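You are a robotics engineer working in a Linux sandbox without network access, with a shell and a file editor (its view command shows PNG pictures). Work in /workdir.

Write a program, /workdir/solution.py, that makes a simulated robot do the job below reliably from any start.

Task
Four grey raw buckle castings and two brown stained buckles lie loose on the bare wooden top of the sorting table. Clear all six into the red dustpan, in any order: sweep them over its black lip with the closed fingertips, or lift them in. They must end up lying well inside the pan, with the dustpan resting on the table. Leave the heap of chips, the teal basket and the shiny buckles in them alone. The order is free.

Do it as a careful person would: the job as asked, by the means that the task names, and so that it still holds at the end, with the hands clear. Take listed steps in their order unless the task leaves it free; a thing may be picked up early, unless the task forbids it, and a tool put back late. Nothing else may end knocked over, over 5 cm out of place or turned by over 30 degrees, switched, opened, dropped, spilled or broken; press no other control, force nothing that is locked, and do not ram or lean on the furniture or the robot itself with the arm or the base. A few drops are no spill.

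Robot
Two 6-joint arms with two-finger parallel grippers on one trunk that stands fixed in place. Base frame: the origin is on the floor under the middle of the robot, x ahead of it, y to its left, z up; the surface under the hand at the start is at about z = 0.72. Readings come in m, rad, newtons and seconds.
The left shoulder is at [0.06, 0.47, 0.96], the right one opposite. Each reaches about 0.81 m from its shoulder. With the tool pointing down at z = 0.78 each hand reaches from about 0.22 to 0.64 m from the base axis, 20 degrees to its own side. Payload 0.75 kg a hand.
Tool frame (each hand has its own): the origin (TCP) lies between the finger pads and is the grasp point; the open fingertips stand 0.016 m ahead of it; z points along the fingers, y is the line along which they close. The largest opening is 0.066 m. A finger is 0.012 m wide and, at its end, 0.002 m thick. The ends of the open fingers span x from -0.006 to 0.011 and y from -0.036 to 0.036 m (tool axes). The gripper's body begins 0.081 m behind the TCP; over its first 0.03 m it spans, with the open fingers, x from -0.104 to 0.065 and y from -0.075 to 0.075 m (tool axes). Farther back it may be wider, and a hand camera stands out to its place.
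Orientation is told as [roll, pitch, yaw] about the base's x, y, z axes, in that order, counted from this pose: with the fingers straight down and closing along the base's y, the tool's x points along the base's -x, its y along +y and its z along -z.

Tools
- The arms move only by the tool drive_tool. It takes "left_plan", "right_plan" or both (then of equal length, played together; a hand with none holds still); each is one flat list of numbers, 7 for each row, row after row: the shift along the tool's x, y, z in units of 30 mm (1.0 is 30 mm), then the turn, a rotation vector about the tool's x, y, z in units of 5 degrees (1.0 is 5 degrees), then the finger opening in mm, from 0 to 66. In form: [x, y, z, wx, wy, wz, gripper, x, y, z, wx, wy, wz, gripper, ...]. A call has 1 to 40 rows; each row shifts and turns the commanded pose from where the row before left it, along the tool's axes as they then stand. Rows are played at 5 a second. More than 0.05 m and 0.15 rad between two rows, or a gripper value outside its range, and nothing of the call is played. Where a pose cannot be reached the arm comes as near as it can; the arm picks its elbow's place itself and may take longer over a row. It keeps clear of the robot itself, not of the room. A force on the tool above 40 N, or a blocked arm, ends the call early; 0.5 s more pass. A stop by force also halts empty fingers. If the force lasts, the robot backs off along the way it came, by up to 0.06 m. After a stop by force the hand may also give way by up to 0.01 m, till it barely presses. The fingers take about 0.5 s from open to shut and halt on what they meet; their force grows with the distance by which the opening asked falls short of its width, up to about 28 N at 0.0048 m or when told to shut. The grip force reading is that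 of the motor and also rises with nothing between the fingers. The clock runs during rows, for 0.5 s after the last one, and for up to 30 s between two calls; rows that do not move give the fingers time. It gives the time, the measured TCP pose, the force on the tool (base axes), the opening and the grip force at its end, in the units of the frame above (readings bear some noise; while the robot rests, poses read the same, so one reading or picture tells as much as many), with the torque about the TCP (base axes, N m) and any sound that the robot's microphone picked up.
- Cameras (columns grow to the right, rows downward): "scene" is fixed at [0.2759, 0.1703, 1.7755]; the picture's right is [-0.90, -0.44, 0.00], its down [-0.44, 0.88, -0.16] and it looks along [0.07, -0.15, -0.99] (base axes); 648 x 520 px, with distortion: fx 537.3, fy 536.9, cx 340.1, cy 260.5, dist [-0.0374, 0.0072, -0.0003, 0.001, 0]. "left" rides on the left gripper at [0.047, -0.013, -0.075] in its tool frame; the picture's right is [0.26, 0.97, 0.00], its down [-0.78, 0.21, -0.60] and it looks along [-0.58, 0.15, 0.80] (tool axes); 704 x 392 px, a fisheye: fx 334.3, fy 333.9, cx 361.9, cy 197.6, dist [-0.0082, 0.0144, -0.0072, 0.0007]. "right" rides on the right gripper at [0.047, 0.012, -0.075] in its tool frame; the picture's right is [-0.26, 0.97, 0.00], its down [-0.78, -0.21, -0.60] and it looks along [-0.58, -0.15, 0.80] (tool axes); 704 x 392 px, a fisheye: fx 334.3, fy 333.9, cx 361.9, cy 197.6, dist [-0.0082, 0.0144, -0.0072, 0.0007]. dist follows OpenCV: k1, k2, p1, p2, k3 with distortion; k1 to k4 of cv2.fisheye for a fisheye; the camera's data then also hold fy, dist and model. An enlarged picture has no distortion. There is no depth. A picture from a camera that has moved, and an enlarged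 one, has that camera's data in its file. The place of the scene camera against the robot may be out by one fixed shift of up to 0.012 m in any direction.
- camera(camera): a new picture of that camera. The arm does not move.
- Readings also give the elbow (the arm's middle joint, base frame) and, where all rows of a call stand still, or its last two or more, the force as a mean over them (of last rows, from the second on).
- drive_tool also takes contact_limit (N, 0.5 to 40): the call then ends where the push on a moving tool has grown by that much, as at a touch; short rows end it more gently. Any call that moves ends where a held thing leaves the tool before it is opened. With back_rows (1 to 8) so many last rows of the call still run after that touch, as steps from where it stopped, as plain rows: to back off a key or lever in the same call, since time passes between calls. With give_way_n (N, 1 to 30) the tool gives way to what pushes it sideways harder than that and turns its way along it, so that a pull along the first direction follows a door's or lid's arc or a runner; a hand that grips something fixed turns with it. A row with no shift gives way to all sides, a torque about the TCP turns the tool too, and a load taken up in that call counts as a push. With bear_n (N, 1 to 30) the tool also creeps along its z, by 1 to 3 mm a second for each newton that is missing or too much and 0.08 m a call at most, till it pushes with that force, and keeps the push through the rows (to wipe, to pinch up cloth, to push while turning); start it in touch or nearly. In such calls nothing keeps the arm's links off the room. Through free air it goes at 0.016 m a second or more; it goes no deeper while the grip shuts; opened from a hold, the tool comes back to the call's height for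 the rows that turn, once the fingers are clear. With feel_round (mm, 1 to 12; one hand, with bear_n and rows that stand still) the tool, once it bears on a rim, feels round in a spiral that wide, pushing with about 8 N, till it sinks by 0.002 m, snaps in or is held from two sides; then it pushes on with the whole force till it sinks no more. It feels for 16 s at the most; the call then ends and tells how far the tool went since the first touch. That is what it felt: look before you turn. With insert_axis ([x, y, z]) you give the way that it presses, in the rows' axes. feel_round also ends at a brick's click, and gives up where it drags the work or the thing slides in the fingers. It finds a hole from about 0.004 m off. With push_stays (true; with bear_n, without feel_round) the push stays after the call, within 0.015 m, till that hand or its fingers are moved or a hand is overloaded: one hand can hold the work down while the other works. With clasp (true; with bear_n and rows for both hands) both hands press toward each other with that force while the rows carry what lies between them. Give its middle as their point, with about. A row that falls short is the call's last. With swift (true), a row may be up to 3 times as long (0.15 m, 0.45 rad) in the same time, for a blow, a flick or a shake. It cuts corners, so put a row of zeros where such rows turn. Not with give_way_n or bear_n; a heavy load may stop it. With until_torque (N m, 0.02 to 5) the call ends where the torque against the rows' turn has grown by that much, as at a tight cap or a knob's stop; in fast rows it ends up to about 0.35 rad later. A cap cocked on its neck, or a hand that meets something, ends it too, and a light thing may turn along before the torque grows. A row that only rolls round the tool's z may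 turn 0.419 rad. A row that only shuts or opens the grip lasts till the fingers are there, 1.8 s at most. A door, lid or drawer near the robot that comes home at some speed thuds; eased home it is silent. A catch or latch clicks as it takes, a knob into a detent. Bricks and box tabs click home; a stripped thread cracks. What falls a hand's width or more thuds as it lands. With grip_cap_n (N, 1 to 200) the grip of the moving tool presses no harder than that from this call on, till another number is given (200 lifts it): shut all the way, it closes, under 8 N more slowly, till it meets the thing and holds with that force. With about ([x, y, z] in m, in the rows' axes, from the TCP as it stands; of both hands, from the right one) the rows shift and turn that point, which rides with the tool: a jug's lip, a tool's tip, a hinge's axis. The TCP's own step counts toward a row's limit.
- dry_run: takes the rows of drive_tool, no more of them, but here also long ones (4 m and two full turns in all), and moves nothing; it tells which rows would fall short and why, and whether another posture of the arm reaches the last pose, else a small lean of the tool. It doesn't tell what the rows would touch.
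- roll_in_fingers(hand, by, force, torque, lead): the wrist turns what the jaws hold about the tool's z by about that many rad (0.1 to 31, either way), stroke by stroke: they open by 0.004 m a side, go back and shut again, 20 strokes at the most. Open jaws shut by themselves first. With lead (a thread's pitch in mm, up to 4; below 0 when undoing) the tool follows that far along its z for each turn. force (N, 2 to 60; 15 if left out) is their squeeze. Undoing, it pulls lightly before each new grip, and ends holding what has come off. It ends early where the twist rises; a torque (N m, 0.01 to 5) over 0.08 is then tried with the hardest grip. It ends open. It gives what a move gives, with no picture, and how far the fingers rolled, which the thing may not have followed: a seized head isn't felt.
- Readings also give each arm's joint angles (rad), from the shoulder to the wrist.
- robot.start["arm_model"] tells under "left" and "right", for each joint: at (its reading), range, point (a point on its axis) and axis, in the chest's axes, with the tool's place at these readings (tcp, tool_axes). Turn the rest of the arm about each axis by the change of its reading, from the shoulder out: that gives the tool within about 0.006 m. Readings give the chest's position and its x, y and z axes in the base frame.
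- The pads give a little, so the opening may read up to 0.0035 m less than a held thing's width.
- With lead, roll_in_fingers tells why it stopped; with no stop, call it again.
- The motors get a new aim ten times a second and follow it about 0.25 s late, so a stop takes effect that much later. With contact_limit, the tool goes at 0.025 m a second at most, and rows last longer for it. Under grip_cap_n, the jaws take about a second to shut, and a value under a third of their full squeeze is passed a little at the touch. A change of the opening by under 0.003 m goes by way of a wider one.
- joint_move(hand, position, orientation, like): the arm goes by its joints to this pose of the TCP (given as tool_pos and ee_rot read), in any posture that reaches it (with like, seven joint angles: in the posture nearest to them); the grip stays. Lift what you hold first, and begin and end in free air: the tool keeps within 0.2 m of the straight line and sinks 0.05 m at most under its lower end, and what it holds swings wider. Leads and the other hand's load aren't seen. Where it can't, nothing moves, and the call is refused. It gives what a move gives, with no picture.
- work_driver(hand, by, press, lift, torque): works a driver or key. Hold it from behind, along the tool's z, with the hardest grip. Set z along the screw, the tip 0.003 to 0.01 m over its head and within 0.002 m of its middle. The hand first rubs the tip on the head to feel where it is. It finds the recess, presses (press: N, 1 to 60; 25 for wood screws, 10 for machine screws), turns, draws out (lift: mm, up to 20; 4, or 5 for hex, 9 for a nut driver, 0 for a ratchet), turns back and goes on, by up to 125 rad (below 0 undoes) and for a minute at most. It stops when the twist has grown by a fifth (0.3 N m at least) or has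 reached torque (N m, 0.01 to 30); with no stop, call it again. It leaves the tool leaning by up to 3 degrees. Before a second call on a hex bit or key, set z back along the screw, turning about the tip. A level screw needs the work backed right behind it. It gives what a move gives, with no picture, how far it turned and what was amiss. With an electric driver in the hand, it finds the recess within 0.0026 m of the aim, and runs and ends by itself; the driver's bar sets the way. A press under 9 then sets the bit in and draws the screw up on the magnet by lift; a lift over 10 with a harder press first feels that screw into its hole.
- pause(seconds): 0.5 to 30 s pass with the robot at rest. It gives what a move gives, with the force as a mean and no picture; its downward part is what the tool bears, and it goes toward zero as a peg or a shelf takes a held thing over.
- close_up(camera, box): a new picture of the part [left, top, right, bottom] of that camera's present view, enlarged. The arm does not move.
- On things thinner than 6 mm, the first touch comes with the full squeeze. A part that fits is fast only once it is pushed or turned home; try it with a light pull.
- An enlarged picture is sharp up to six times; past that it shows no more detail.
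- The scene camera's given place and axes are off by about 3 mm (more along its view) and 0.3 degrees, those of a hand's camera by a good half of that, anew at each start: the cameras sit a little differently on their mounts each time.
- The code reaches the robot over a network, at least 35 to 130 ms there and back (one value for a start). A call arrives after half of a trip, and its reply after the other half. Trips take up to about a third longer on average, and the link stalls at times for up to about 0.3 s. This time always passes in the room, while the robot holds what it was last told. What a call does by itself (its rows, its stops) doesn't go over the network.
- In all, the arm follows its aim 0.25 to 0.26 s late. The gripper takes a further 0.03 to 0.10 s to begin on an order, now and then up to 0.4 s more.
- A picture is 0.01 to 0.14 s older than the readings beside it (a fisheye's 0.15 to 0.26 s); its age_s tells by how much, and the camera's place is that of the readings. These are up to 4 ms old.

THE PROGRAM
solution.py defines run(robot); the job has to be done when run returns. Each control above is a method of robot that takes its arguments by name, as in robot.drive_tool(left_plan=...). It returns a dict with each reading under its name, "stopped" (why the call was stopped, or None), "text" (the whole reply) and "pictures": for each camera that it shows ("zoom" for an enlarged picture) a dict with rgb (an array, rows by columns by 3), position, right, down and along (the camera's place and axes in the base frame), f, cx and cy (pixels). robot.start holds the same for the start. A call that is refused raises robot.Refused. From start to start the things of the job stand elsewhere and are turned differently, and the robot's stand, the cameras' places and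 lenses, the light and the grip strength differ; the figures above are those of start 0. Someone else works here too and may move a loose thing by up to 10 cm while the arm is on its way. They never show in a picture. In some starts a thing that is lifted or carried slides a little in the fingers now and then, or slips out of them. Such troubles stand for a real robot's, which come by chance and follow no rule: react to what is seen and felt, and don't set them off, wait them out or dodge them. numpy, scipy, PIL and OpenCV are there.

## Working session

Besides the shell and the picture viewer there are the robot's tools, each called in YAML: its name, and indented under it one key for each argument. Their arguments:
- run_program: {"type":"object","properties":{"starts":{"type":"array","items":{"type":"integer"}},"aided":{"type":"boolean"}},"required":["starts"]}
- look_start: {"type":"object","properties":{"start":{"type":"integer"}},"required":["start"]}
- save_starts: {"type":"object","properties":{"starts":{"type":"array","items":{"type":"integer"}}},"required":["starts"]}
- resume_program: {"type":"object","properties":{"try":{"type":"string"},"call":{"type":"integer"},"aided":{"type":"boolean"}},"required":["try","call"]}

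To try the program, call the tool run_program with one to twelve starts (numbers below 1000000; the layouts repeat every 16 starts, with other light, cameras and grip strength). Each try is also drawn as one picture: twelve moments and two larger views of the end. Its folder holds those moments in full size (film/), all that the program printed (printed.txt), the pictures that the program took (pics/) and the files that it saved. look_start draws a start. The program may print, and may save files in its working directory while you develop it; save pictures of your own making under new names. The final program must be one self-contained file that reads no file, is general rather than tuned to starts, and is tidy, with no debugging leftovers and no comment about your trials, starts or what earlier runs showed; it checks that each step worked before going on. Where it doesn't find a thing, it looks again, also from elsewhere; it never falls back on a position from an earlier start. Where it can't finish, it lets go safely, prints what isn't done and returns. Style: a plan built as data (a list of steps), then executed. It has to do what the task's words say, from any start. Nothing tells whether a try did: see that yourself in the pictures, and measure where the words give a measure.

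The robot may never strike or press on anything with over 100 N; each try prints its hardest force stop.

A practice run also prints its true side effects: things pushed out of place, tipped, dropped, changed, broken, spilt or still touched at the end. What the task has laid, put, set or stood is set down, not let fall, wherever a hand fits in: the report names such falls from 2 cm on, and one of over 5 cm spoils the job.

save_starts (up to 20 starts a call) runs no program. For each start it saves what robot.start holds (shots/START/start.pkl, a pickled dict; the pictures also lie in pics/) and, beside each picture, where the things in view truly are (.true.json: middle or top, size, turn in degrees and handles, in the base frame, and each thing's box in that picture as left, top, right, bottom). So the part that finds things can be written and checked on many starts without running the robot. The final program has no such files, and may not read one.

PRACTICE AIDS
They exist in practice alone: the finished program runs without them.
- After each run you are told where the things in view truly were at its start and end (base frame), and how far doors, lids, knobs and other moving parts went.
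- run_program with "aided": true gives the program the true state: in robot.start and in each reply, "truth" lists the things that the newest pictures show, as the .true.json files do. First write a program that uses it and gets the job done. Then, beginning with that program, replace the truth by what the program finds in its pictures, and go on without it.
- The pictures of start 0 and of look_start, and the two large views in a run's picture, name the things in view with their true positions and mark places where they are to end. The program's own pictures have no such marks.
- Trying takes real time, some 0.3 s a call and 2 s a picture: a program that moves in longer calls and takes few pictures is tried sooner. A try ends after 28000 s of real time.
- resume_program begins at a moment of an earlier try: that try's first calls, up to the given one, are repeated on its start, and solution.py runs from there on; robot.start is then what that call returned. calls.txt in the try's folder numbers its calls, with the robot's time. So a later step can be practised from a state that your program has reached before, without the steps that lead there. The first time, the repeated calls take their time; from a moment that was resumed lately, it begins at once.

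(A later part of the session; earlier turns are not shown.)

```bash
cd /workdir; echo START1; grep -n -m1 -B9 'no longer' runs/004_start1/trace.txt | cut -c1-170; echo START0; grep -n -E '^--|^!!|pan ' runs/004_start0/trace.txt | grep -v -E 'straddle$|set_down|release|put_back|park' | cut -c1-110
```

```text
START1
195--- release
196- 167.7 l tip 490.7 55.9 h 6.6 hd -44 ln 7.8 roll 0.0 lag 7.1 0.0 21.6 F [-2.6, 1.6, 0.5] op 40.4 
197- 169.8 l tip 483.0 62.7 h 120.6 hd -44 ln 5.5 roll -0.2 lag -0.1 6.4 -7.4 F [-1.6, 1.9, -8.3] op 40.4 
198--- approach [0.6764 0.2795] hd -21 ln 20 op 0.052 cost 0.16
199- 171.6 l tip 661.1 250.6 h 137.5 hd -21 ln 21.1 roll -0.9 lag -2.9 4.0 17.4 F [-23.6, 8.1, -0.1] op 65.9 
200- 172.8 l tip 667.0 249.1 h 108.5 hd -21 ln 22.1 roll -0.8 lag 2.8 2.6 23.4 F [5.4, -2.2, 6.7] op 65.9 
201- 174.3 l tip 676.4 281.8 h 96.2 hd -21 ln 21.5 roll -0.9 lag -0.4 2.6 18.1 F [-14.9, 4.3, 3.0] op 65.9 
202-   skew [ 0.36 -0.05  1.54]
203-   pieces 
204:!! approach: the piece is no longer where it was seen
START0
5:   pan [ 0.3817 -0.002 ] 89.9
7:-- approach [0.5025 0.3486] hd -29 ln 0 op 0.052 cost -0.18
24:-- pinch [0.505  0.3406] hd -30 ln 0 op 0.052 cost -0.18
26:-- carry
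28:   pan [ 0.3833 -0.0101] 89.9
41:-- approach [0.451  0.2283] hd -75 ln 0 op 0.052 cost -0.12
59:-- pinch [0.4538 0.2187] hd -75 ln 0 op 0.052 cost -0.12
61:-- carry
63:   pan [ 0.3905 -0.0142] 88.0
75:-- approach [0.591 0.165] hd 8 ln 16 op 0.052 cost 0.15
92:-- pinch [0.5958 0.1568] hd 11 ln 16 op 0.052 cost 0.15
94:-- draw_nearer
109:-- approach [0.5392 0.1767] hd 11 ln 16 op 0.052 cost 0.15
127:-- pinch [0.5393 0.1823] hd 10 ln 0 op 0.052 cost -0.13
129:-- carry
132:   pan [ 0.3597 -0.0852] 87.5
147:-- approach [0.6313 0.2697] hd 36 ln 16 op 0.052 cost 0.18
164:-- pinch [0.6354 0.2627] hd 39 ln 16 op 0.052 cost 0.18
166:-- draw_nearer
181:-- approach [0.5761 0.2538] hd 39 ln 16 op 0.052 cost 0.18
198:-- pinch [0.5735 0.2566] hd 39 ln 0 op 0.052 cost -0.09
200:-- carry
203:   pan [ 0.3584 -0.0852] 88.5
217:-- approach [ 0.4371 -0.15  ] hd 1 ln 0 op 0.052 cost -0.13
234:-- pinch [ 0.4398 -0.1606] hd 90 ln 4 op 0.061 cost 0.65
236:-- carry
238:   pan [ 0.3563 -0.0836] 87.6
241:!! carry: stopped in row 5 (right hand): the held thing left the tool; the commanded pose is now the measu
249:   pan [ 0.3567 -0.0833] 87.7
251:-- approach [0.3819 0.0557] hd -52 ln 0 op 0.052 cost -0.20
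267:-- pinch [0.3869 0.0594] hd -48 ln 0 op 0.052 cost -0.20
269:-- carry
272:   pan [ 0.3546 -0.0765] 86.0
286:-- approach [ 0.4451 -0.2254] hd 32 ln 0 op 0.052 cost -0.20
306:-- pinch [ 0.4435 -0.2192] hd 31 ln 0 op 0.052 cost -0.20
308:-- carry
310:   pan NONE
313:!! carry: stopped in row 14 (right hand): the held thing left the tool; the commanded pose is now the meas
321:   pan [ 0.3513 -0.0757] 86.1
323:-- approach [0.4171 0.0884] hd -118 ln 0 op 0.052 cost -0.08
339:-- pinch [0.4188 0.0898] hd -119 ln 0 op 0.052 cost -0.08
341:!! pinch: stopped in row 1 (left hand): the force on the tool passed its limit at 40 N (the readings are f
355:   pan [ 0.3501 -0.0787] 85.3
357:-- approach [0.4171 0.0895] hd -115 ln 0 op 0.052 cost -0.08
375:-- pinch [0.4164 0.092 ] hd -114 ln 0 op 0.052 cost -0.08
377:-- carry
379:   pan [ 0.3571 -0.0814] 81.7
396:-- approach [ 0.3222 -0.163 ] hd 1 ln 8 op 0.042 cost 1.44
410:!! straddle: stopped in row 1 (right hand): the force on the tool passed its limit at 47 N (the readings a
418:   pan [ 0.3521 -0.0527] 84.9
420:-- approach [ 0.3218 -0.1605] hd 1 ln 16 op 0.052 cost 0.95
437:-- pinch [ 0.3201 -0.1642] hd 0 ln 16 op 0.052 cost 0.95
439:-- draw_nearer
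451:-- approach [ 0.2855 -0.1844] hd 0 ln 16 op 0.052 cost 0.95
468:-- pinch [ 0.2901 -0.1786] hd 0 ln 0 op 0.052 cost -0.11
470:-- carry
472:   pan [ 0.3528 -0.0454] 86.4
489:   pan [ 0.3524 -0.0457] 86.3
```

```bash
cd /workdir; ls; cat build.sh; cat src/10_head.py src/20_vision.py
```

```text
__pycache__
build.sh
dev
pics
runs
shots
solution.py
src
start0
view
#!/bin/sh
cd /workdir; cat src/10_head.py src/20_vision.py src/30_hand.py src/40_job.py > dev/vis.py
cat dev/vis.py "$@" > solution.py; python3 -m py_compile solution.py
"""Clear four raw castings and two stained buckles from the table into the dustpan.

The scene camera finds the pieces and the pan. From that a plan is built, a list of steps that
lifts one piece after the other in. Each step checks its result; when one fails, the hand lets go
safely, the table is surveyed again and a new plan is built for what is left.
"""
from dataclasses import dataclass, field, replace

import cv2
import numpy as np
from scipy.ndimage import map_coordinates
from scipy.optimize import least_squares, minimize
from scipy.spatial.transform import Rotation

# The room (base frame, m).
TABLE_Z = 0.72
WORK_AREA = np.array([[0.20, -0.46], [0.80, 0.56]])
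PIECE_COUNT = 6

# A piece in its own frame: x across, y along it. Half sizes take in a casting's fins and sprue.
THICKNESS = 0.004
PIECE_HALF_WIDTH = 0.016
PIECE_HALF_LENGTH = 0.0255

# The pan in its own frame: x from the back wall to the lip, y across.
PAN_HALF_WIDTH = 0.121
PAN_FLOOR_END = 0.170
PAN_LIP_END = 0.215
PAN_FLOOR_HEIGHT = 0.004
PAN_WALL_HEIGHT = 0.052
HANDLE_LENGTH = 0.128
HANDLE_HALF_WIDTH = 0.012
HANDLE_HEIGHT = 0.064

# The hand.
FINGERS_DOWN = np.diag([-1.0, 1.0, -1.0])
TIP = np.array([0.002, 0.0, 0.016])     # middle of the fingertips, tool frame
WRIST_TO_TIP = 0.216
WRIST_REACH = 0.575                     # short of a straight elbow, where force readings run wild
FULL_OPENING = 0.066


class StepFailed(Exception):
    """A step did not have the result that the next one needs."""


# ---------------------------------------------------------------------------------- geometry

def turn(angle):
    c, s = np.cos(angle), np.sin(angle)
    return np.array([[c, -s], [s, c]])


def wrap(angle):
    return (angle + np.pi) % (2 * np.pi) - np.pi


def rotation(vector):
    return Rotation.from_rotvec(vector).as_matrix()


def rotation_vector(matrix):
    return Rotation.from_matrix(matrix).as_rotvec()


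def above(xy, height):
    """The point or points at a height over the table."""
    xy = np.asarray(xy, float)
    return np.concatenate([xy, np.broadcast_to(TABLE_Z + height, xy.shape[:-1])[..., None]], -1)


def grid(xs, ys):
    return np.stack(np.meshgrid(xs, ys), -1)


@dataclass(eq=False)
class Placed:
    """Something that lies flat on the table."""
    xy: np.ndarray
    yaw: float

    def to_base(self, local):
        return self.xy + np.asarray(local) @ turn(self.yaw).T

    def to_local(self, xy):
        return (np.asarray(xy) - self.xy) @ turn(self.yaw)


# ------------------------------------------------------------------------------------ pictures

class View:
    """A picture with its lens and the place of its camera."""

    def __init__(self, picture):
        self.picture = picture
        self.position = np.array(picture["position"], float)
        axes = np.array([picture["right"], picture["down"], picture["along"]]).T
        self.axes = Rotation.from_matrix(axes).as_matrix()

    def pixels(self, points):
        lens = self.picture
        x, y, z = np.moveaxis((points - self.position) @ self.axes, -1, 0)
        if lens.get("model") == "fisheye":
            radius = np.hypot(x, y) + 1e-12
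            angle = np.arctan2(radius, z)
            scale = angle * np.polyval([*lens["dist"][3::-1], 1], angle ** 2) / radius
            u, v = x * scale, y * scale
        else:
            u, v = x / np.maximum(z, 1e-3), y / np.maximum(z, 1e-3)
            if lens.get("model") == "radial":
                k1, k2, p1, p2, k3 = lens["dist"]
                r2 = u * u + v * v
                scale = np.polyval([k3, k2, k1, 1], r2)
                u, v = (u * scale + 2 * p1 * u * v + p2 * (r2 + 2 * u * u),
                        v * scale + 2 * p2 * u * v + p1 * (r2 + 2 * v * v))
        return np.stack([lens["f"] * u + lens["cx"], lens.get("fy", lens["f"]) * v + lens["cy"]], -1)

    def from_above(self, area, cell, height=THICKNESS):
        """The area of the table as seen from straight above."""
        places = grid(np.arange(area[0][0], area[1][0], cell), np.arange(area[0][1], area[1][1], cell))
        uv = self.pixels(above(places, height)).astype(np.float32)
        rgb = self.picture["rgb"]
        seen = ((uv > 0.5) & (uv < np.array(rgb.shape[1::-1]) - 1.5)).all(-1)
        return TopView(cv2.remap(rgb, uv, None, cv2.INTER_LINEAR).astype(np.float32), seen,
                       np.array(area[0], float), cell)


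class HandView(View):
    """A hand camera's picture, whose place is set right for the hand's skew against its readings."""

    def __init__(self, picture, tcp, skew):
        super().__init__(picture)
        self.tcp, self.read_position, self.read_axes = tcp, self.position, self.axes
        self.correct(skew)

    def correct(self, skew, shift=0.0):
        self.position = self.tcp + shift + skew @ (self.read_position - self.tcp)
        self.axes = skew @ self.read_axes

    def rays_to(self, places):
        return (above(places, 0) - self.position) @ self.axes

    def places_of(self, rays):
        rays = rays @ self.axes.T
        return self.position[:2] + rays[:, :2] * (TABLE_Z - self.position[2]) / rays[:, 2:]


@dataclass
class TopView:
    """A map of the table: columns run along the base's x, rows along its y."""
    rgb: np.ndarray
    seen: np.ndarray
    origin: np.ndarray
    cell: float

    def place(self, column, row):
        return self.origin + self.cell * np.array([column, row])

    def sample(self, layer, places):
        column, row = np.moveaxis((places - self.origin) / self.cell, -1, 0)
        return map_coordinates(layer, [row, column], order=1)

    def blur(self, layer, sigma):
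        return cv2.GaussianBlur(layer.astype(np.float32), (0, 0), sigma / self.cell)

    def red(self):
        r, g, b = np.moveaxis(self.rgb, -1, 0)
        return self.seen & (r > 1.35 * np.maximum(g, b) + 8) & (g < 1.25 * b + 5)

    def teal(self):
        r, g, b = np.moveaxis(self.rgb, -1, 0)
        return self.seen & (np.minimum(g, b) > 1.35 * r + 12)

    def table_level(self):
        return np.percentile(self.rgb.mean(-1)[self.seen], 75) if self.seen.any() else 255.0

    def correlate(self, layer, offsets, weights):
        """For each cell, the weighted sum of the layer at these offsets from it."""
        cells = np.round(offsets / self.cell).astype(int)
        half = np.abs(cells).max()
        kernel = np.zeros((2 * half + 1, 2 * half + 1), np.float32)
        np.add.at(kernel, (cells[:, 1] + half, cells[:, 0] + half), weights)
        return cv2.filter2D(layer, -1, kernel, borderType=cv2.BORDER_CONSTANT)


def around(xy, radius):
    return np.array([np.asarray(xy) - radius, np.asarray(xy) + radius])


def climb(score, start, steps):
    """The peak of a score next to the start."""
    simplex = np.vstack([np.zeros(len(steps)), np.eye(len(steps))])
    best = minimize(lambda x: -score(start + x * steps), simplex[0], method="Nelder-Mead",
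                    options={"initial_simplex": simplex, "xatol": 0.05, "fatol": 1e-3})
    return start + best.x * steps, -best.fun


# -------------------------------------------------------------------------- finding the pieces

def rounded_outline(half_width, y_low, y_high, radius_low, radius_high):
    """Evenly spaced points on a rectangle with round corners, as rows of x, y, normal angle."""
    path = []
    for quarter, (side, y, radius) in enumerate([
            (1, y_high - radius_high, radius_high), (-1, y_high - radius_high, radius_high),
            (-1, y_low + radius_low, radius_low), (1, y_low + radius_low, radius_low)]):
        for angle in np.linspace(quarter, quarter + 1, 7) * np.pi / 2:
            path.append([side * (half_width - radius) + radius * np.cos(angle),
                         y + radius * np.sin(angle), angle])
    path = np.array(path + [path[0][:2] + [2 * np.pi]])
    length = np.r_[0, np.cumsum(np.linalg.norm(np.diff(path[:, :2], axis=0), axis=1))]
    stations = np.arange(0, length[-1], 0.001)
    return np.column_stack([np.interp(stations, length, column) for column in path.T])


BUCKLE_EDGES = np.vstack([rounded_outline(0.0140, -0.0165, 0.0165, 0.0055, 0.0100),
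                          rounded_outline(0.0100, -0.0136, -0.0062, 0.0020, 0.0020),
                          rounded_outline(0.0100, -0.0032, 0.0002, 0.0016, 0.0016),
                          rounded_outline(0.0095, 0.0032, 0.0066, 0.0016, 0.0016)])


class EdgeMap:
    """The direction of the edges in a top view, whichever of their sides is the brighter."""

    def __init__(self, top):
        self.top = top
        smooth = top.blur(np.log(top.rgb + 30), 0.0005)
        gx = cv2.Sobel(smooth, -1, 1, 0) / (8000 * top.cell)
        gy = cv2.Sobel(smooth, -1, 0, 1) / (8000 * top.cell)
        cos2, sin2 = (gx * gx - gy * gy).mean(-1), (2 * gx * gy).mean(-1)
        seen = cv2.erode(top.seen.astype(np.uint8), np.ones((7, 7), np.uint8))
        weight = seen / (np.hypot(cos2, sin2) + 0.03 ** 2)
        self.cos2, self.sin2 = cos2 * weight, sin2 * weight

    def fit(self, pose):
        """How well a buckle at the pose (x, y, yaw) fits the edges: 1 at best, 0 by chance."""
        places = pose[:2] + BUCKLE_EDGES[:, :2] @ turn(pose[2]).T
        doubled = 2 * (BUCKLE_EDGES[:, 2] + pose[2])
        return np.mean(self.top.sample(self.cos2, places) * np.cos(doubled)
                       + self.top.sample(self.sin2, places) * np.sin(doubled))

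    def best_fits(self):
        """For each cell, the best fit over all yaws, and that yaw."""
        best = np.full(self.cos2.shape, -1, np.float32)
        best_yaw = np.zeros_like(best)
        for yaw in np.radians(np.arange(0, 360, 10)):
            offsets, doubled = BUCKLE_EDGES[:, :2] @ turn(yaw).T, 2 * (BUCKLE_EDGES[:, 2] + yaw)
            fit = (self.top.correlate(self.cos2, offsets, np.cos(doubled))
                   + self.top.correlate(self.sin2, offsets, np.sin(doubled))) / len(offsets)
            best_yaw[fit > best] = yaw
            np.maximum(best, fit, out=best)
        return best, best_yaw


def among_the_stock(top, xy):
    """Whether a place lies in the teal basket or on the heap of red and teal chips."""
    angles = np.radians(np.arange(0, 360, 5))
    ring = xy + np.array([radius * np.c_[np.cos(angles), np.sin(angles)]
                          for radius in np.arange(0.020, 0.042, 0.003)])
    seen, teal, red = (top.sample(layer.astype(np.float32), ring).sum()
                       for layer in (top.seen, top.teal(), top.red()))
    return teal > 0.3 * seen or min(teal, red) > 0.03 * seen


def find_pieces(top, least_score=0.5):
    """The loose buckles in a top view, known by their outline and three slots; best first."""
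    edges = EdgeMap(top)
    fits, yaws = edges.best_fits()
    steps = np.array([0.001, 0.001, 0.06])
    found = []
    while fits.max() > 0.85 * least_score:
        row, column = np.unravel_index(fits.argmax(), fits.shape)
        xy, yaw = top.place(column, row), yaws[row, column]
        cv2.circle(fits, (int(column), int(row)), int(0.024 / top.cell), -1.0, -1)
        if among_the_stock(top, xy):
            continue
        pose, score = max((climb(edges.fit, np.r_[xy, yaw + flip], steps) for flip in (0, np.pi)),
                          key=lambda peak: peak[1])
        if score > least_score:
            found.append((score, Placed(pose[:2], wrap(pose[2]))))
    return [piece for _, piece in sorted(found, key=lambda entry: -entry[0])]


# ----------------------------------------------------------------------------- finding the pan

def pan_pattern(spacing):
    """Points on and about the pan, with the weights that red and black have there."""
    points = grid(np.arange(-0.13, PAN_LIP_END + 0.025, spacing),
                  np.arange(-0.145, 0.1451, spacing)).reshape(-1, 2)
    x, y = points[:, 0], np.abs(points[:, 1])
    within = y < PAN_HALF_WIDTH
    floor = within & (x > 0) & (x < PAN_FLOOR_END)
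    lip = within & (x >= PAN_FLOOR_END) & (x < PAN_LIP_END)
    rim = (x > -0.025) & (y > 2 * HANDLE_HALF_WIDTH) & ~floor
    handle = (x < 0) & (y < HANDLE_HALF_WIDTH)
    red = (floor | handle) / floor.sum() - 0.5 * rim / rim.sum()
    about_lip = (x > PAN_FLOOR_END - 0.025) & ~lip
    black = lip / lip.sum() - 0.7 * about_lip / about_lip.sum()
    return points, red, black


def find_pan(view, least_score=0.55):
    """The dustpan, known by its red floor and black lip, or None."""
    def layers(top):
        black = top.seen & (top.rgb.max(-1) < 0.55 * top.table_level()) & ~top.red()
        return top.blur(top.red(), top.cell), top.blur(black, top.cell)

    top = view.from_above(WORK_AREA + [[-0.05], [0.05]], 0.005)
    red, black = layers(top)
    points, red_weights, black_weights = pan_pattern(0.005)
    guesses = []
    for yaw in np.radians(np.arange(0, 360, 6)):
        offsets = points @ turn(yaw).T
        fit = top.correlate(red, offsets, red_weights) + 0.5 * top.correlate(black, offsets, black_weights)
        row, column = np.unravel_index(fit.argmax(), fit.shape)
        guesses.append((fit.max(), *top.place(column, row), yaw))
    guess = np.array(max(guesses)[1:])

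    top = view.from_above(around(guess[:2], 0.32), 0.002)
    red, black = layers(top)
    points, red_weights, black_weights = pan_pattern(0.0037)

    def fit(pose):
        places = Placed(pose[:2], pose[2]).to_base(points)
        return (top.sample(red, places) @ red_weights + top.sample(black, places) @ black_weights) / 2

    pose, score = climb(fit, guess, np.array([0.004, 0.004, 0.03]))
    return Placed(pose[:2], wrap(pose[2])) if score > least_score else None


# ----------------------------------------------------------- measuring the hand's true attitude

def wood_grain(top):
    """The fine pattern of the bare table, and where the table is bare."""
    grey = top.rgb.mean(-1)
    bare = (top.seen & (grey > 0.5 * top.table_level()) & ~top.teal()
            & (top.rgb.min(-1) > 0.55 * top.rgb.max(-1)))
    bare = cv2.erode(bare.astype(np.uint8), np.ones((7, 7), np.uint8))
    fine, coarse = (top.blur(np.log(grey + 10) * bare, sigma) / (top.blur(bare, sigma) + 1e-4)
                    for sigma in (0.0006, 0.004))
    return np.clip((fine - coarse) * bare, -0.04, 0.04), bare


def match_grain(first, second, area, reach, cell=0.0006, half=18):
    """Rays of two views to the same patches of grain, and how sharply each pair is fixed."""
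    tops = [view.from_above(area, cell, height=0) for view in (first, second)]
    (grain, bare), (other_grain, other_bare) = map(wood_grain, tops)
    usable = cv2.blur((bare & other_bare).astype(np.float32), (2 * half + 1,) * 2) > 0.97
    reach = int(reach / cell)
    wide = half + reach
    here, there, weights = [], [], []
    for row in range(wide, grain.shape[0] - wide, half):
        for column in range(wide, grain.shape[1] - wide, half):
            patch = grain[row - half:row + half + 1, column - half:column + half + 1]
            if not usable[row, column] or patch.std() < 0.001:
                continue
            window = other_grain[row - wide:row + wide + 1, column - wide:column + wide + 1]
            fits = cv2.matchTemplate(window, patch, cv2.TM_CCOEFF_NORMED)
            j, i = np.unravel_index(fits.argmax(), fits.shape)
            if fits[j, i] < 0.55 or not (0 < i < 2 * reach and 0 < j < 2 * reach):
                continue
            peak = fits[j - 1:j + 2, i - 1:i + 2].astype(float)
            slope = np.array([peak[1, 2] - peak[1, 0], peak[2, 1] - peak[0, 1]]) / 2
            twist = (peak[2, 2] + peak[0, 0] - peak[2, 0] - peak[0, 2]) / 4
            bend = -np.array([[peak[1] @ [1, -2, 1], twist], [twist, peak[:, 1] @ [1, -2, 1]]])
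            if np.linalg.eigvalsh(bend)[0] < 1e-3:
                continue
            dx, dy = np.clip(np.linalg.solve(bend, slope), -1, 1) + [i - reach, j - reach]
            here.append(tops[0].place(column, row))
            there.append(tops[0].place(column + dx, row + dy))
            weights.append(4 / cell * np.linalg.cholesky(bend / (1.03 - peak[1, 1])).T)
    return (first.rays_to(np.reshape(here, (-1, 2))), second.rays_to(np.reshape(there, (-1, 2))),
            np.array(weights))


def measure_skew(first, second, area, known_skew):
    """The turn from the hand's read attitude to its true one, or None if the grain doesn't tell.

    Two pictures from different places agree about the flat table only under the right skew.
    The unknowns: the skew, the height's error, and how turn and place erred anew in between.
    """
    spread = np.array([0.05] * 3 + [0.001] + [0.015] * 3 + [0.0008] * 3)

    def apply(x):
        skew = rotation(x[:3]) @ known_skew
        first.correct(skew, [0, 0, x[3]])
        skew = rotation(x[4:7]) @ skew
        second.correct(skew, x[7:] + [0, 0, x[3]])
        return skew

    def gaps(x):
        apply(x)
        return np.einsum("nij,nj->ni", weights, first.places_of(rays) - second.places_of(other_rays))

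    x = np.zeros(len(spread))
    for reach, tolerances in ((0.010, (8, 8, 3, 3, 1.5)), (0.004, (2, 1.5, 1.5))):
        apply(x)
        rays, other_rays, weights = match_grain(first, second, area, reach)
        if len(rays) < 15:
            return None
        for tolerance in tolerances:
            trust = 1 / (1 + (gaps(x) ** 2).sum(1, keepdims=True) / tolerance ** 2)
            fit = least_squares(lambda x: np.r_[(trust * gaps(x)).ravel(), x / spread], x,
                                x_scale=spread, method="lm")
            x = fit.x
    agreeing = np.linalg.norm(gaps(x), axis=1) < 2
    tilt_doubt = np.sqrt(np.diag(np.linalg.inv(fit.jac.T @ fit.jac))[:2].max())
    return apply(x) if agreeing.mean() > 0.6 and tilt_doubt < np.radians(0.8) else None
```

```bash
cd /workdir; cat src/30_hand.py
```

```text
# ------------------------------------------------------------------------------------ the hand

@dataclass
class Pose:
    """The fingertips over a place: level with each other, and leaning toward the heading."""
    xy: np.ndarray
    heading: float = 0.0
    lean: float = 0.0

    @property
    def axes(self):
        return rotation([0, 0, self.heading]) @ rotation([0, -self.lean, 0]) @ FINGERS_DOWN

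    @property
    def forward(self):
        return turn(self.heading)[:, 0]

    @property
    def sideways(self):
        return turn(self.heading)[:, 1]

    def shifted(self, shift):
        return replace(self, xy=self.xy + shift)


class Hand:
    """One arm: keeps track of its commanded pose and makes up for its soft, sticky joints."""

    SINKING_LAG = 0.006     # the tool stays this far over its command on the way down
    RISING_LAG = 0.018      # and up to this far under it on the way up

    def __init__(self, robot, side):
        self.robot, self.side = robot, side
        self.shoulder = np.add(robot.start["arm_model"][side]["point"][1], robot.start["chest position"])
        self.skew = np.eye(3)
        self.opening_asked = FULL_OPENING
        self.read(robot.start)
        self.aim_where_it_is()

    def read(self, reply):
        self.tcp = np.array(reply[self.side + "_tool_pos"])
        self.read_axes = Rotation.from_euler("xyz", reply[self.side + "_ee_rot"]).as_matrix() @ FINGERS_DOWN
        self.opening = reply[self.side + "_opening"]
        self.upward_force = reply[self.side + "_wrist_force"][2]

    def aim_where_it_is(self):
        self.aim_tcp, self.aim_axes = self.tcp, self.read_axes
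        self.aim_heading = self.pose.heading

    @property
    def axes(self):
        return self.skew @ self.read_axes

    @property
    def tip(self):
        return self.tcp + self.axes @ TIP

    @property
    def height(self):
        return self.tip[2] - TABLE_Z

    @property
    def pose(self):
        xy, axes = self.tip[:2], self.axes
        heading = self.unwound(xy, np.arctan2(-axes[0, 1], axes[1, 1]))
        return Pose(xy, heading, np.arcsin(-axes[2, 0]))

    @property
    def holds_something(self):
        return self.opening_asked == 0 and self.opening > 0.001

    def bearing(self, xy):
        dx, dy = xy - self.shoulder[:2]
        return np.arctan2(dy, dx)

    def unwound(self, xy, heading):
        """The heading as the wrist gets to it, within half a turn of pointing away from the shoulder."""
        return self.bearing(xy) + wrap(heading - self.bearing(xy))

    def reaches(self, pose):
        wrist = above(pose.xy, 0.05) - WRIST_TO_TIP * pose.axes[:, 2]
        return np.linalg.norm(wrist - self.shoulder) < WRIST_REACH

    def upright_at(self, xy):
        """The pose over a place with the least lean that reaches it."""
        poses = [Pose(xy, self.bearing(xy), lean) for lean in np.radians(np.arange(0, 45, 2))]
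        return next(filter(self.reaches, poses), poses[-1])

    def drive(self, tcp, axes, heading, speed, rest_rows=0):
        """Move the command along a straight line."""
        spin = heading - self.aim_heading
        tilt = rotation_vector(rotation([0, 0, -spin]) @ axes @ self.aim_axes.T)
        way = tcp - self.aim_tcp
        count = int(np.clip(np.ceil(max(5 * np.linalg.norm(way) / speed,
                                        (abs(spin) + np.linalg.norm(tilt)) / 0.13)), 1, 40 - rest_rows))
        rows, before = [], self.aim_axes
        for part in np.arange(1, count + 1) / count:
            after = rotation([0, 0, part * spin]) @ rotation(part * tilt) @ self.aim_axes
            rows.append([*(way / count) @ before / 0.03, *rotation_vector(before.T @ after) / np.radians(5)])
            before = after
        rows += [[0] * 6] * rest_rows
        plan = [float(value) for row in rows for value in [*row, 1000 * self.opening_asked]]
        reply = self.robot.drive_tool(**{self.side + "_plan": plan})
        self.read(reply)
        self.aim_tcp, self.aim_axes, self.aim_heading = tcp, axes, heading
        if reply["stopped"]:
            self.aim_where_it_is()
            raise StepFailed(reply["stopped"])

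    def move(self, pose, height, speed=0.22, rest_rows=0):
        self.drive(above(pose.xy, height) - pose.axes @ TIP, self.skew.T @ pose.axes, pose.heading,
                   speed, rest_rows)

    def move_up(self, step, speed=0.1):
        self.drive(self.aim_tcp + [0, 0, step], self.aim_axes, self.aim_heading, speed)

    def rise_to(self, height):
        """Go straight up till the fingertips are at least so high."""
        if self.height < height:
            self.move_up(max(0.0, TABLE_Z + height + self.RISING_LAG - (self.aim_tcp + self.axes @ TIP)[2]))
        if self.height < height - 0.003:
            self.move_up(height - self.height + 0.003)

    def sink_toward(self, pose, height, rest_rows=0):
        """Go down to a height, adding to the command what the tool is still off the pose."""
        tcp = above(pose.xy, height - self.SINKING_LAG) - pose.axes @ TIP
        tcp[:2] += np.clip(self.aim_tcp - self.tcp, -0.012, 0.012)[:2]
        lag = np.clip(rotation_vector(self.aim_axes @ self.read_axes.T), -0.03, 0.03)
        self.drive(tcp, rotation(lag) @ self.skew.T @ pose.axes, pose.heading, 0.06, rest_rows)

    def feel_down(self, lowest):
        """Go down in small steps till the tool rests on something, then ease the push.

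        Friction alone can hold the arm for a step, so a stall counts only with a rise in force
        or when it lasts.
        """
        step, stalls, free_force = 0.003, 0, self.upward_force
        while self.height > lowest:
            height = self.height
            self.move_up(-step)
            if height - self.height > 0.4 * step:
                stalls, free_force = 0, min(self.upward_force, max(free_force, 4.0) + 1.0)
                continue
            stalls += 1
            if self.upward_force - max(free_force, 4.0) > (4.0, 1.5, 1.5, 1.5, 1.5, -np.inf)[stalls - 1]:
                self.move_up(step)
                return
        raise StepFailed("the fingers felt nothing under them")

    def set_opening(self, opening):
        self.opening_asked = min(opening, FULL_OPENING)
        self.move_up(0.0)

    def look(self):
        picture = self.robot.camera(camera=self.side)["pictures"][self.side]
        return HandView(picture, self.tcp, self.skew)


# ------------------------------------------------------------------------- choosing where to go

def pan_obstacles(pan):
    """Points on the pan's walls and handle, from their top edges down."""
    across = np.linspace(-PAN_HALF_WIDTH, PAN_HALF_WIDTH, 41)
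    tops = [(0, y, PAN_WALL_HEIGHT) for y in across]
    tops += [(x, side * PAN_HALF_WIDTH, np.interp(x, [0.03, PAN_LIP_END], [PAN_WALL_HEIGHT, 0.006]))
             for x in np.linspace(0, PAN_LIP_END, 37) for side in (-1, 1)]
    tops += [(x, side * HANDLE_HALF_WIDTH, HANDLE_HEIGHT)
             for x in np.linspace(-HANDLE_LENGTH, 0.005, 23) for side in (-1, 0, 1)]
    tops = np.array(tops)
    return np.vstack([above(pan.to_base(tops[:, :2]), part * tops[:, 2]) for part in (1, 0.65, 0.3)])


def piece_obstacles(pieces):
    spots = grid(np.linspace(-1, 1, 5) * PIECE_HALF_WIDTH, np.linspace(-1, 1, 7) * 0.02).reshape(-1, 2)
    return np.reshape([above(piece.to_base(spots), THICKNESS) for piece in pieces], (-1, 3))


def clearance(pose, opening, obstacles):
    """The gap between obstacles and the hand, with its fingertips on the table."""
    x, y, z = ((obstacles - above(pose.xy, 0)) @ pose.axes).T
    back = np.maximum(-z, 0)
    fingers = np.max([z, np.abs(x) - 0.006 - 0.15 * back,
                      np.abs(y) - opening / 2 - 0.002 - 0.45 * back], 0)
    body = np.max([z + 0.085, x - 0.065, -x - 0.105, np.abs(y) - 0.075], 0)
    return np.minimum(fingers, body).min()


@dataclass
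class Grasp:
    pose: Pose
    opening: float
    cost: float


def choose_grasp(hand, piece, obstacles):
    """The best way for a hand to pinch a piece: upright, square on its sides, clear of all else."""
    options = []
    for quarter in range(4):
        lengthwise = quarter % 2 == 0
        span = 2 * (PIECE_HALF_LENGTH if lengthwise else PIECE_HALF_WIDTH)
        for askew in np.radians([0, -12, 12]):
            heading = hand.unwound(piece.xy, piece.yaw + quarter * np.pi / 2 + askew)
            wrist_turn = abs(heading - hand.bearing(piece.xy))
            for lean in np.radians(np.arange(0, 41, 4)):
                pose = Pose(piece.xy, heading, lean)
                if wrist_turn > 2.4 or not hand.reaches(pose):
                    continue
                for play in (0.020, 0.010):
                    opening = min(span + play, FULL_OPENING)
                    cramped = max(0.0, 0.010 - clearance(pose, opening, obstacles))
                    cost = (lean + 0.3 * lengthwise + abs(askew) + 0.1 * wrist_turn
                            - 10 * play + 100 * cramped)
                    options.append(Grasp(pose, opening, cost))
    return min(options, key=lambda grasp: grasp.cost, default=None)


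def well_inside(pan, piece):
    x, y = pan.to_local(piece.xy)
    return 0 < x < PAN_FLOOR_END - 0.035 and abs(y) < PAN_HALF_WIDTH


def choose_spot(pan, taken, hand, other_hand):
    """A free spot about the middle of the pan's floor, toward this hand and away from the other."""
    local = grid(np.arange(0.05, 0.111, 0.005), np.arange(-0.06, 0.061, 0.005)).reshape(-1, 2)
    spots = pan.to_base(local)
    cost = (np.linalg.norm(spots - hand.shoulder[:2], axis=1)
            - 0.5 * np.linalg.norm(spots - other_hand.shoulder[:2], axis=1))
    for spot in taken:
        cost += 20 * np.maximum(0, 0.054 - np.linalg.norm(local - spot, axis=1))
    return spots[cost.argmin()]


def choose_route(pan, start, goal):
    """Legs (place, height) from start to goal: straight, or through the pan's mouth if that is lower."""
    obstacles = pan_obstacles(pan)

    def height(a, b):
        way = np.linspace(a, b, 40)
        near = np.linalg.norm(obstacles[:, None, :2] - way, axis=-1).min(1) < 0.035
        return max(0.016, obstacles[near, 2].max(initial=0) - TABLE_Z + 0.012)

    mouth = pan.to_base([PAN_LIP_END + 0.03, pan.to_local(goal)[1]])
    routes = [[(goal, height(start, goal))], [(mouth, height(start, mouth)), (goal, height(mouth, goal))]]
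    return min(routes, key=lambda legs: max(height for _, height in legs) + 0.004 * len(legs))
```

```bash
cd /workdir; cat src/40_job.py; cat dev/trace.py
```

```text
# ------------------------------------------------------------------------------------- the job

PARKING = {"left": np.array([0.25, 0.64]), "right": np.array([0.25, -0.64])}
LOOKOUTS = {"left": [(0.28, 0.42), (0.46, 0.42), (0.46, 0.18), (0.28, 0.16)],
            "right": [(0.28, -0.30), (0.46, -0.28), (0.44, -0.08), (0.28, -0.08)]}
PARKING_HEIGHT = 0.28
LOOKOUT_HEIGHT = 0.16
TRAVEL_HEIGHT = 0.11
FIRM_LEAN = np.radians(9)       # with more lean only the fingers' corners hold a piece
MAX_PLANS = 14


@dataclass
class Errand:
    """One piece and the hand that deals with it, with what the steps learn on the way."""
    hand: Hand
    piece: Placed
    grasp: Grasp = None
    width: float = 0.0


@dataclass
class Step:
    action: str
    subject: object


@dataclass
class Job:
    robot: object
    hands: list
    pan: Placed = None
    loose: list = field(default_factory=list)       # pieces still to clear
    taken: list = field(default_factory=list)       # spots in the pan's frame where pieces lie
    scene_errors: list = field(default_factory=list)

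    # ---- looking

    @property
    def scene_error(self):
        """How far the hands have found things from where the scene camera shows them."""
        return np.median(self.scene_errors, axis=0) if self.scene_errors else np.zeros(2)

    def scene_view(self, box=None):
        if box is None:
            view = View(self.robot.camera(camera="scene")["pictures"]["scene"])
        else:
            view = View(self.robot.close_up(camera="scene", box=box)["pictures"]["zoom"])
        view.position[:2] += self.scene_error
        return view

    def survey(self):
        """Find the pan and the pieces with the scene camera, enlarged tile by tile."""
        whole = self.scene_view()
        self.pan = find_pan(whole)
        top = whole.from_above(WORK_AREA, 0.0008)
        size = np.array(whole.picture["rgb"].shape[1::-1])
        spots = whole.pixels(above(grid(*np.linspace(*WORK_AREA, 30).T).reshape(-1, 2), 0))
        low, high = np.clip(spots.min(0), 0, size), np.clip(spots.max(0), 0, size)
        tile = (high - low) / 3
        for corner in low + tile * grid(range(3), range(3)).reshape(-1, 2):
            if ((spots > corner) & (spots < corner + tile)).all(1).sum() > 8:
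                box = np.r_[np.maximum(corner - 4, 0), np.minimum(corner + tile + 4, size)]
                part = self.scene_view([int(edge) for edge in box]).from_above(WORK_AREA, top.cell)
                top.rgb[part.seen] = part.rgb[part.seen]
        self.loose, self.taken = [], []
        self.note_pieces(find_pieces(top))

    def note_pieces(self, pieces):
        if self.pan is None:
            return
        for piece in pieces:
            known = [other.xy for other in self.loose] + [self.pan.to_base(spot) for spot in self.taken]
            if len(known) >= PIECE_COUNT or any(np.linalg.norm(piece.xy - xy) < 0.024 for xy in known):
                continue
            if well_inside(self.pan, piece):
                self.taken.append(self.pan.to_local(piece.xy))
            else:
                self.loose.append(piece)

    def look_out(self, lookout):
        """Search a part of the table with a hand's camera."""
        hand, xy = lookout
        if self.pan is not None and len(self.loose) + len(self.taken) >= PIECE_COUNT:
            return
        hand.move(Pose(xy), LOOKOUT_HEIGHT, rest_rows=2)
        view = hand.look()
        self.pan = self.pan or find_pan(view)
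        self.note_pieces(find_pieces(view.from_above(around(xy + [0.12, 0], 0.2), 0.0008)))

    def find_again(self, errand, view, within):
        """Take the piece's place from a hand's picture."""
        pieces = find_pieces(view.from_above(around(errand.piece.xy, within + 0.03), 0.0005))
        distances = [np.linalg.norm(piece.xy - errand.piece.xy) for piece in pieces]
        if min(distances, default=np.inf) > within:
            raise StepFailed("the piece is no longer where it was seen")
        piece = pieces[np.argmin(distances)]
        shift, spin = piece.xy - errand.piece.xy, wrap(2 * (piece.yaw - errand.piece.yaw)) / 2
        errand.piece.xy, errand.piece.yaw = piece.xy, piece.yaw
        errand.grasp.pose = replace(errand.grasp.pose, xy=piece.xy, heading=errand.grasp.pose.heading + spin)
        return shift, spin

    # ---- planning

    def best_grasp(self, hand, piece):
        others = [other for other in self.loose if other is not piece]
        others += [Placed(self.pan.to_base(spot), 0.0) for spot in self.taken]
        return choose_grasp(hand, piece, np.vstack([pan_obstacles(self.pan), piece_obstacles(others)]))

    def plan_search(self):
        steps = []
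        for hand in self.hands:
            steps += [Step("look_out", (hand, np.array(xy))) for xy in LOOKOUTS[hand.side]]
            steps.append(Step("park", hand))
        return steps

    def plan_clearing(self):
        """The steps that bring all loose pieces in, one hand at a time, the easiest piece first."""
        errands = []
        for piece in self.loose:
            options = [Errand(hand, piece, self.best_grasp(hand, piece)) for hand in self.hands]
            options = [errand for errand in options if errand.grasp]
            if options:
                errands.append(min(options, key=lambda errand: errand.grasp.cost + np.linalg.norm(
                    piece.xy - errand.hand.shoulder[:2])))
        pick = ["approach", "straddle", "pinch"]
        put_down = ["set_down", "release"]
        steps = []
        for hand in self.hands:
            own = sorted((errand for errand in errands if errand.hand is hand),
                         key=lambda errand: errand.grasp.cost)
            for errand in own:
                actions = pick + ["carry"] + put_down
                if errand.grasp.pose.lean > FIRM_LEAN:
                    actions = pick + ["draw_nearer"] + put_down + actions
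                steps += [Step(action, errand) for action in actions]
            if own:
                steps.append(Step("park", hand))
        return steps

    def execute(self, plan):
        """Run the steps in turn; after a failure, leave the hands empty and out of the way."""
        for step in plan:
            try:
                getattr(self, step.action)(step.subject)
            except (StepFailed, self.robot.Refused) as failure:
                print(f"{step.action}: {failure}")
                self.recover(step.subject)
                return

    def recover(self, subject):
        steps = [Step("park", hand) for hand in self.hands]
        if isinstance(subject, Errand):
            steps = [Step(action, subject) for action in ("put_back", "release")] + steps
        for step in steps:
            for _ in range(2):
                try:
                    getattr(self, step.action)(step.subject)
                    break
                except (StepFailed, self.robot.Refused) as failure:
                    print(f"{step.action}: {failure}")

    # ---- the steps

    def park(self, hand):
        if np.linalg.norm(hand.tip - above(PARKING[hand.side], PARKING_HEIGHT)) < 0.04:
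            return
        hand.rise_to(TRAVEL_HEIGHT)
        hand.opening_asked = FULL_OPENING
        hand.move(Pose(PARKING[hand.side]), PARKING_HEIGHT)

    def approach(self, errand):
        """Look at the piece from two places: that tells where it lies and how the hand truly stands."""
        hand, piece = errand.hand, errand.piece
        errand.grasp = self.best_grasp(hand, piece) or errand.grasp
        pose = errand.grasp.pose
        inward = np.sign(pose.sideways @ (hand.shoulder[:2] - pose.xy)) or 1
        aside = pose.shifted(0.035 * inward * pose.sideways)
        hand.opening_asked = FULL_OPENING
        hand.move(aside, TRAVEL_HEIGHT + 0.01)
        hand.move(aside, 0.085, speed=0.1, rest_rows=1)
        first = hand.look()
        hand.move(pose, 0.078, speed=0.07, rest_rows=1)
        second = hand.look()
        skew = measure_skew(first, second, around(pose.xy + 0.05 * pose.forward, 0.15), hand.skew)
        if skew is not None:
            hand.skew = skew
        second.correct(hand.skew)
        shift, spin = self.find_again(errand, second, within=0.035)
        self.scene_errors.append(self.scene_error + shift)

    def straddle(self, errand):
        """Put the open fingertips on the table on either side of the piece."""
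        hand, grasp = errand.hand, errand.grasp
        hand.opening_asked = grasp.opening
        hand.move(grasp.pose, 0.04, speed=0.08)
        for _ in range(3):
            hand.sink_toward(grasp.pose, 0.026, rest_rows=1)
            self.find_again(errand, hand.look(), within=0.015)
            hand.sink_toward(grasp.pose, 0.016)
            hand.sink_toward(grasp.pose, 0.009)
            hand.feel_down(lowest=-0.012)
            self.find_again(errand, hand.look(), within=0.015)
            along, across = (errand.piece.xy - hand.tip[:2]) @ turn(grasp.pose.heading)
            if abs(along) < 0.005 and abs(across) < 0.007:
                return
            hand.rise_to(0.04)
        raise StepFailed("the fingers did not come down beside the piece")

    def pinch(self, errand):
        hand = errand.hand
        hand.set_opening(0.0)
        errand.width = hand.opening
        if not 0.024 < errand.width < 0.046:
            raise StepFailed("the fingers did not close on the piece's sides")

    def check_hold(self, hand):
        if not hand.holds_something:
            raise StepFailed("the piece has left the fingers")

    def draw_nearer(self, errand):
        """Bring a piece that needs a leaning hand to where an upright one can take it."""
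        hand, pose = errand.hand, errand.grasp.pose
        options = []
        for distance in np.arange(0.04, 0.13, 0.02):
            for direction in pose.heading + np.radians([180, 150, 210]):
                moved = Placed(pose.xy + turn(direction) @ [distance, 0], errand.piece.yaw)
                self.loose.remove(errand.piece)
                grasp = self.best_grasp(hand, moved)
                self.loose.append(errand.piece)
                if grasp:
                    options.append((grasp.cost + distance, moved.xy))
        errand.piece.xy = min(options, key=lambda option: option[0])[1]
        hand.rise_to(0.006)
        hand.move(replace(pose, xy=errand.piece.xy), 0.022, speed=0.08)
        self.check_hold(hand)

    def carry(self, errand):
        """Carry the piece over a free spot in the pan, no higher than the way needs."""
        hand = errand.hand
        hand.rise_to(0.016)
        self.check_hold(hand)
        self.pan = find_pan(self.scene_view()) or self.pan
        other_hand = next(other for other in self.hands if other is not hand)
        goal = hand.upright_at(choose_spot(self.pan, self.taken, hand, other_hand))
        for xy, height in choose_route(self.pan, hand.tip[:2], goal.xy):
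            hand.rise_to(height)
            hand.move(replace(hand.upright_at(xy), heading=goal.heading), height + hand.RISING_LAG, speed=0.12)
            self.check_hold(hand)
        self.loose = [piece for piece in self.loose if piece is not errand.piece]
        self.taken.append(self.pan.to_local(goal.xy))

    def set_down(self, errand):
        """Lower the piece till it rests; one that has turned in the fingers hangs lower."""
        hand = errand.hand
        turned = abs(hand.opening - errand.width) > 0.0015
        start = 0.036 if turned else 0.018
        if hand.height > start:
            hand.sink_toward(hand.pose, start)
        hand.feel_down(lowest=-0.012)

    def release(self, errand):
        """Open a little and rise; a piece that stands on its edge is tipped over first."""
        hand = errand.hand
        on_edge = hand.holds_something and hand.opening < 0.012
        hand.set_opening(hand.opening + 0.010)
        if on_edge:
            sideways = hand.pose.sideways
            sideways *= np.sign(sideways @ (self.pan.to_base([PAN_FLOOR_END / 2, 0]) - hand.tip[:2])) or 1
            hand.drive(hand.aim_tcp + np.r_[0.03 * sideways, 0.008], hand.aim_axes, hand.aim_heading, 0.04)
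        hand.rise_to(TRAVEL_HEIGHT)

    def put_back(self, errand):
        """Return a piece that is still in the fingers to where it was taken from."""
        hand = errand.hand
        if not hand.holds_something:
            return
        if np.linalg.norm(hand.tip[:2] - errand.grasp.pose.xy) > 0.02:
            hand.rise_to(HANDLE_HEIGHT + 0.02)
            hand.move(errand.grasp.pose, TRAVEL_HEIGHT, speed=0.12)
        self.set_down(errand)


def run(robot):
    job = Job(robot, [Hand(robot, side) for side in ("left", "right")])
    job.execute([Step("park", hand) for hand in job.hands])
    for plans_left in range(MAX_PLANS, -1, -1):
        job.survey()
        if not job.loose and len(job.taken) < PIECE_COUNT:
            job.execute(job.plan_search())
        plan = job.plan_clearing()
        if not plan or not plans_left:
            break
        job.execute(plan)
    if job.pan is None:
        print("Not done: the dustpan was not found.")
    elif len(job.taken) < PIECE_COUNT:
        print(f"Not done: {len(job.taken)} of {PIECE_COUNT} pieces are seen well inside the pan, "
              f"{len(job.loose)} outside it.")
    else:
        print("Done: all six pieces lie well inside the dustpan.")


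# ---- development tracing (not part of the final program)
import pickle as _pickle, time as _time
np.set_printoptions(precision=4, suppress=True, linewidth=200)
_LINES, _PICS = [], []
def _log(s): _LINES.append(s)
_drive = Hand.drive
def _traced_drive(self, tcp, axes, heading, speed, rest_rows=0):
    try: _drive(self, tcp, axes, heading, speed, rest_rows)
    finally:
        p = self.pose; r = self._reply
        _log(f"{r['time_s']:6.1f} {self.side[0]} tip {p.xy[0]*1000:.1f} {p.xy[1]*1000:.1f} h {self.height*1000:.1f} hd {np.degrees(p.heading):.0f} ln {np.degrees(p.lean):.1f} roll {np.degrees(self.axes[2,1]):.1f} lag {' '.join('%.1f' % v for v in (self.tcp - tcp) * 1000)} F {r[self.side + '_wrist_force']} op {self.opening*1000:.1f} {r['stopped'] or ''}")
Hand.drive = _traced_drive
_read = Hand.read
def _traced_read(self, reply): self._reply = reply; _read(self, reply)
Hand.read = _traced_read
_skew = measure_skew
def measure_skew(*a):
    s = _skew(*a); _log('   skew ' + ('NONE' if s is None else str(np.degrees(rotation_vector(s)).round(2)))); return s
_find_pan = find_pan
def find_pan(*a, **k):
    p = _find_pan(*a, **k); _log('   pan ' + ('NONE' if p is None else f'{p.to_base([0.0435, 0])} {np.degrees(p.yaw):.1f}')); return p
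_find_pieces = find_pieces
def find_pieces(top, *a, **k):
    ps = _find_pieces(top, *a, **k); e = EdgeMap(top)
    _log('   pieces ' + '; '.join(f'{p.xy[0]*1000:.1f} {p.xy[1]*1000:.1f} {np.degrees(p.yaw):.0f}d s={e.fit(np.r_[p.xy, p.yaw]):.2f}' for p in ps)); return ps
def _wrap_step(name):
    f = getattr(Job, name)
    def g(self, subject):
        _log(f'-- {name}' + (f' {subject.piece.xy} hd {np.degrees(subject.grasp.pose.heading):.0f} ln {np.degrees(subject.grasp.pose.lean):.0f} op {subject.grasp.opening:.3f} cost {subject.grasp.cost:.2f}' if isinstance(subject, Errand) and name in ('approach', 'pinch') else ''))
        try: f(self, subject)
        except Exception as e: _log(f'!! {name}: {e}'); raise
    setattr(Job, name, g)
for _n in [n for n in ('park', 'approach', 'straddle', 'pinch', 'draw_nearer', 'carry', 'set_down', 'release', 'put_back', 'look_out', 'check_spot') if hasattr(Job, n)]: _wrap_step(_n)
_run = run
def run(robot):
    try: _run(robot)
    finally: open('trace.txt', 'w').write('\n'.join(_LINES) + '\n')
```

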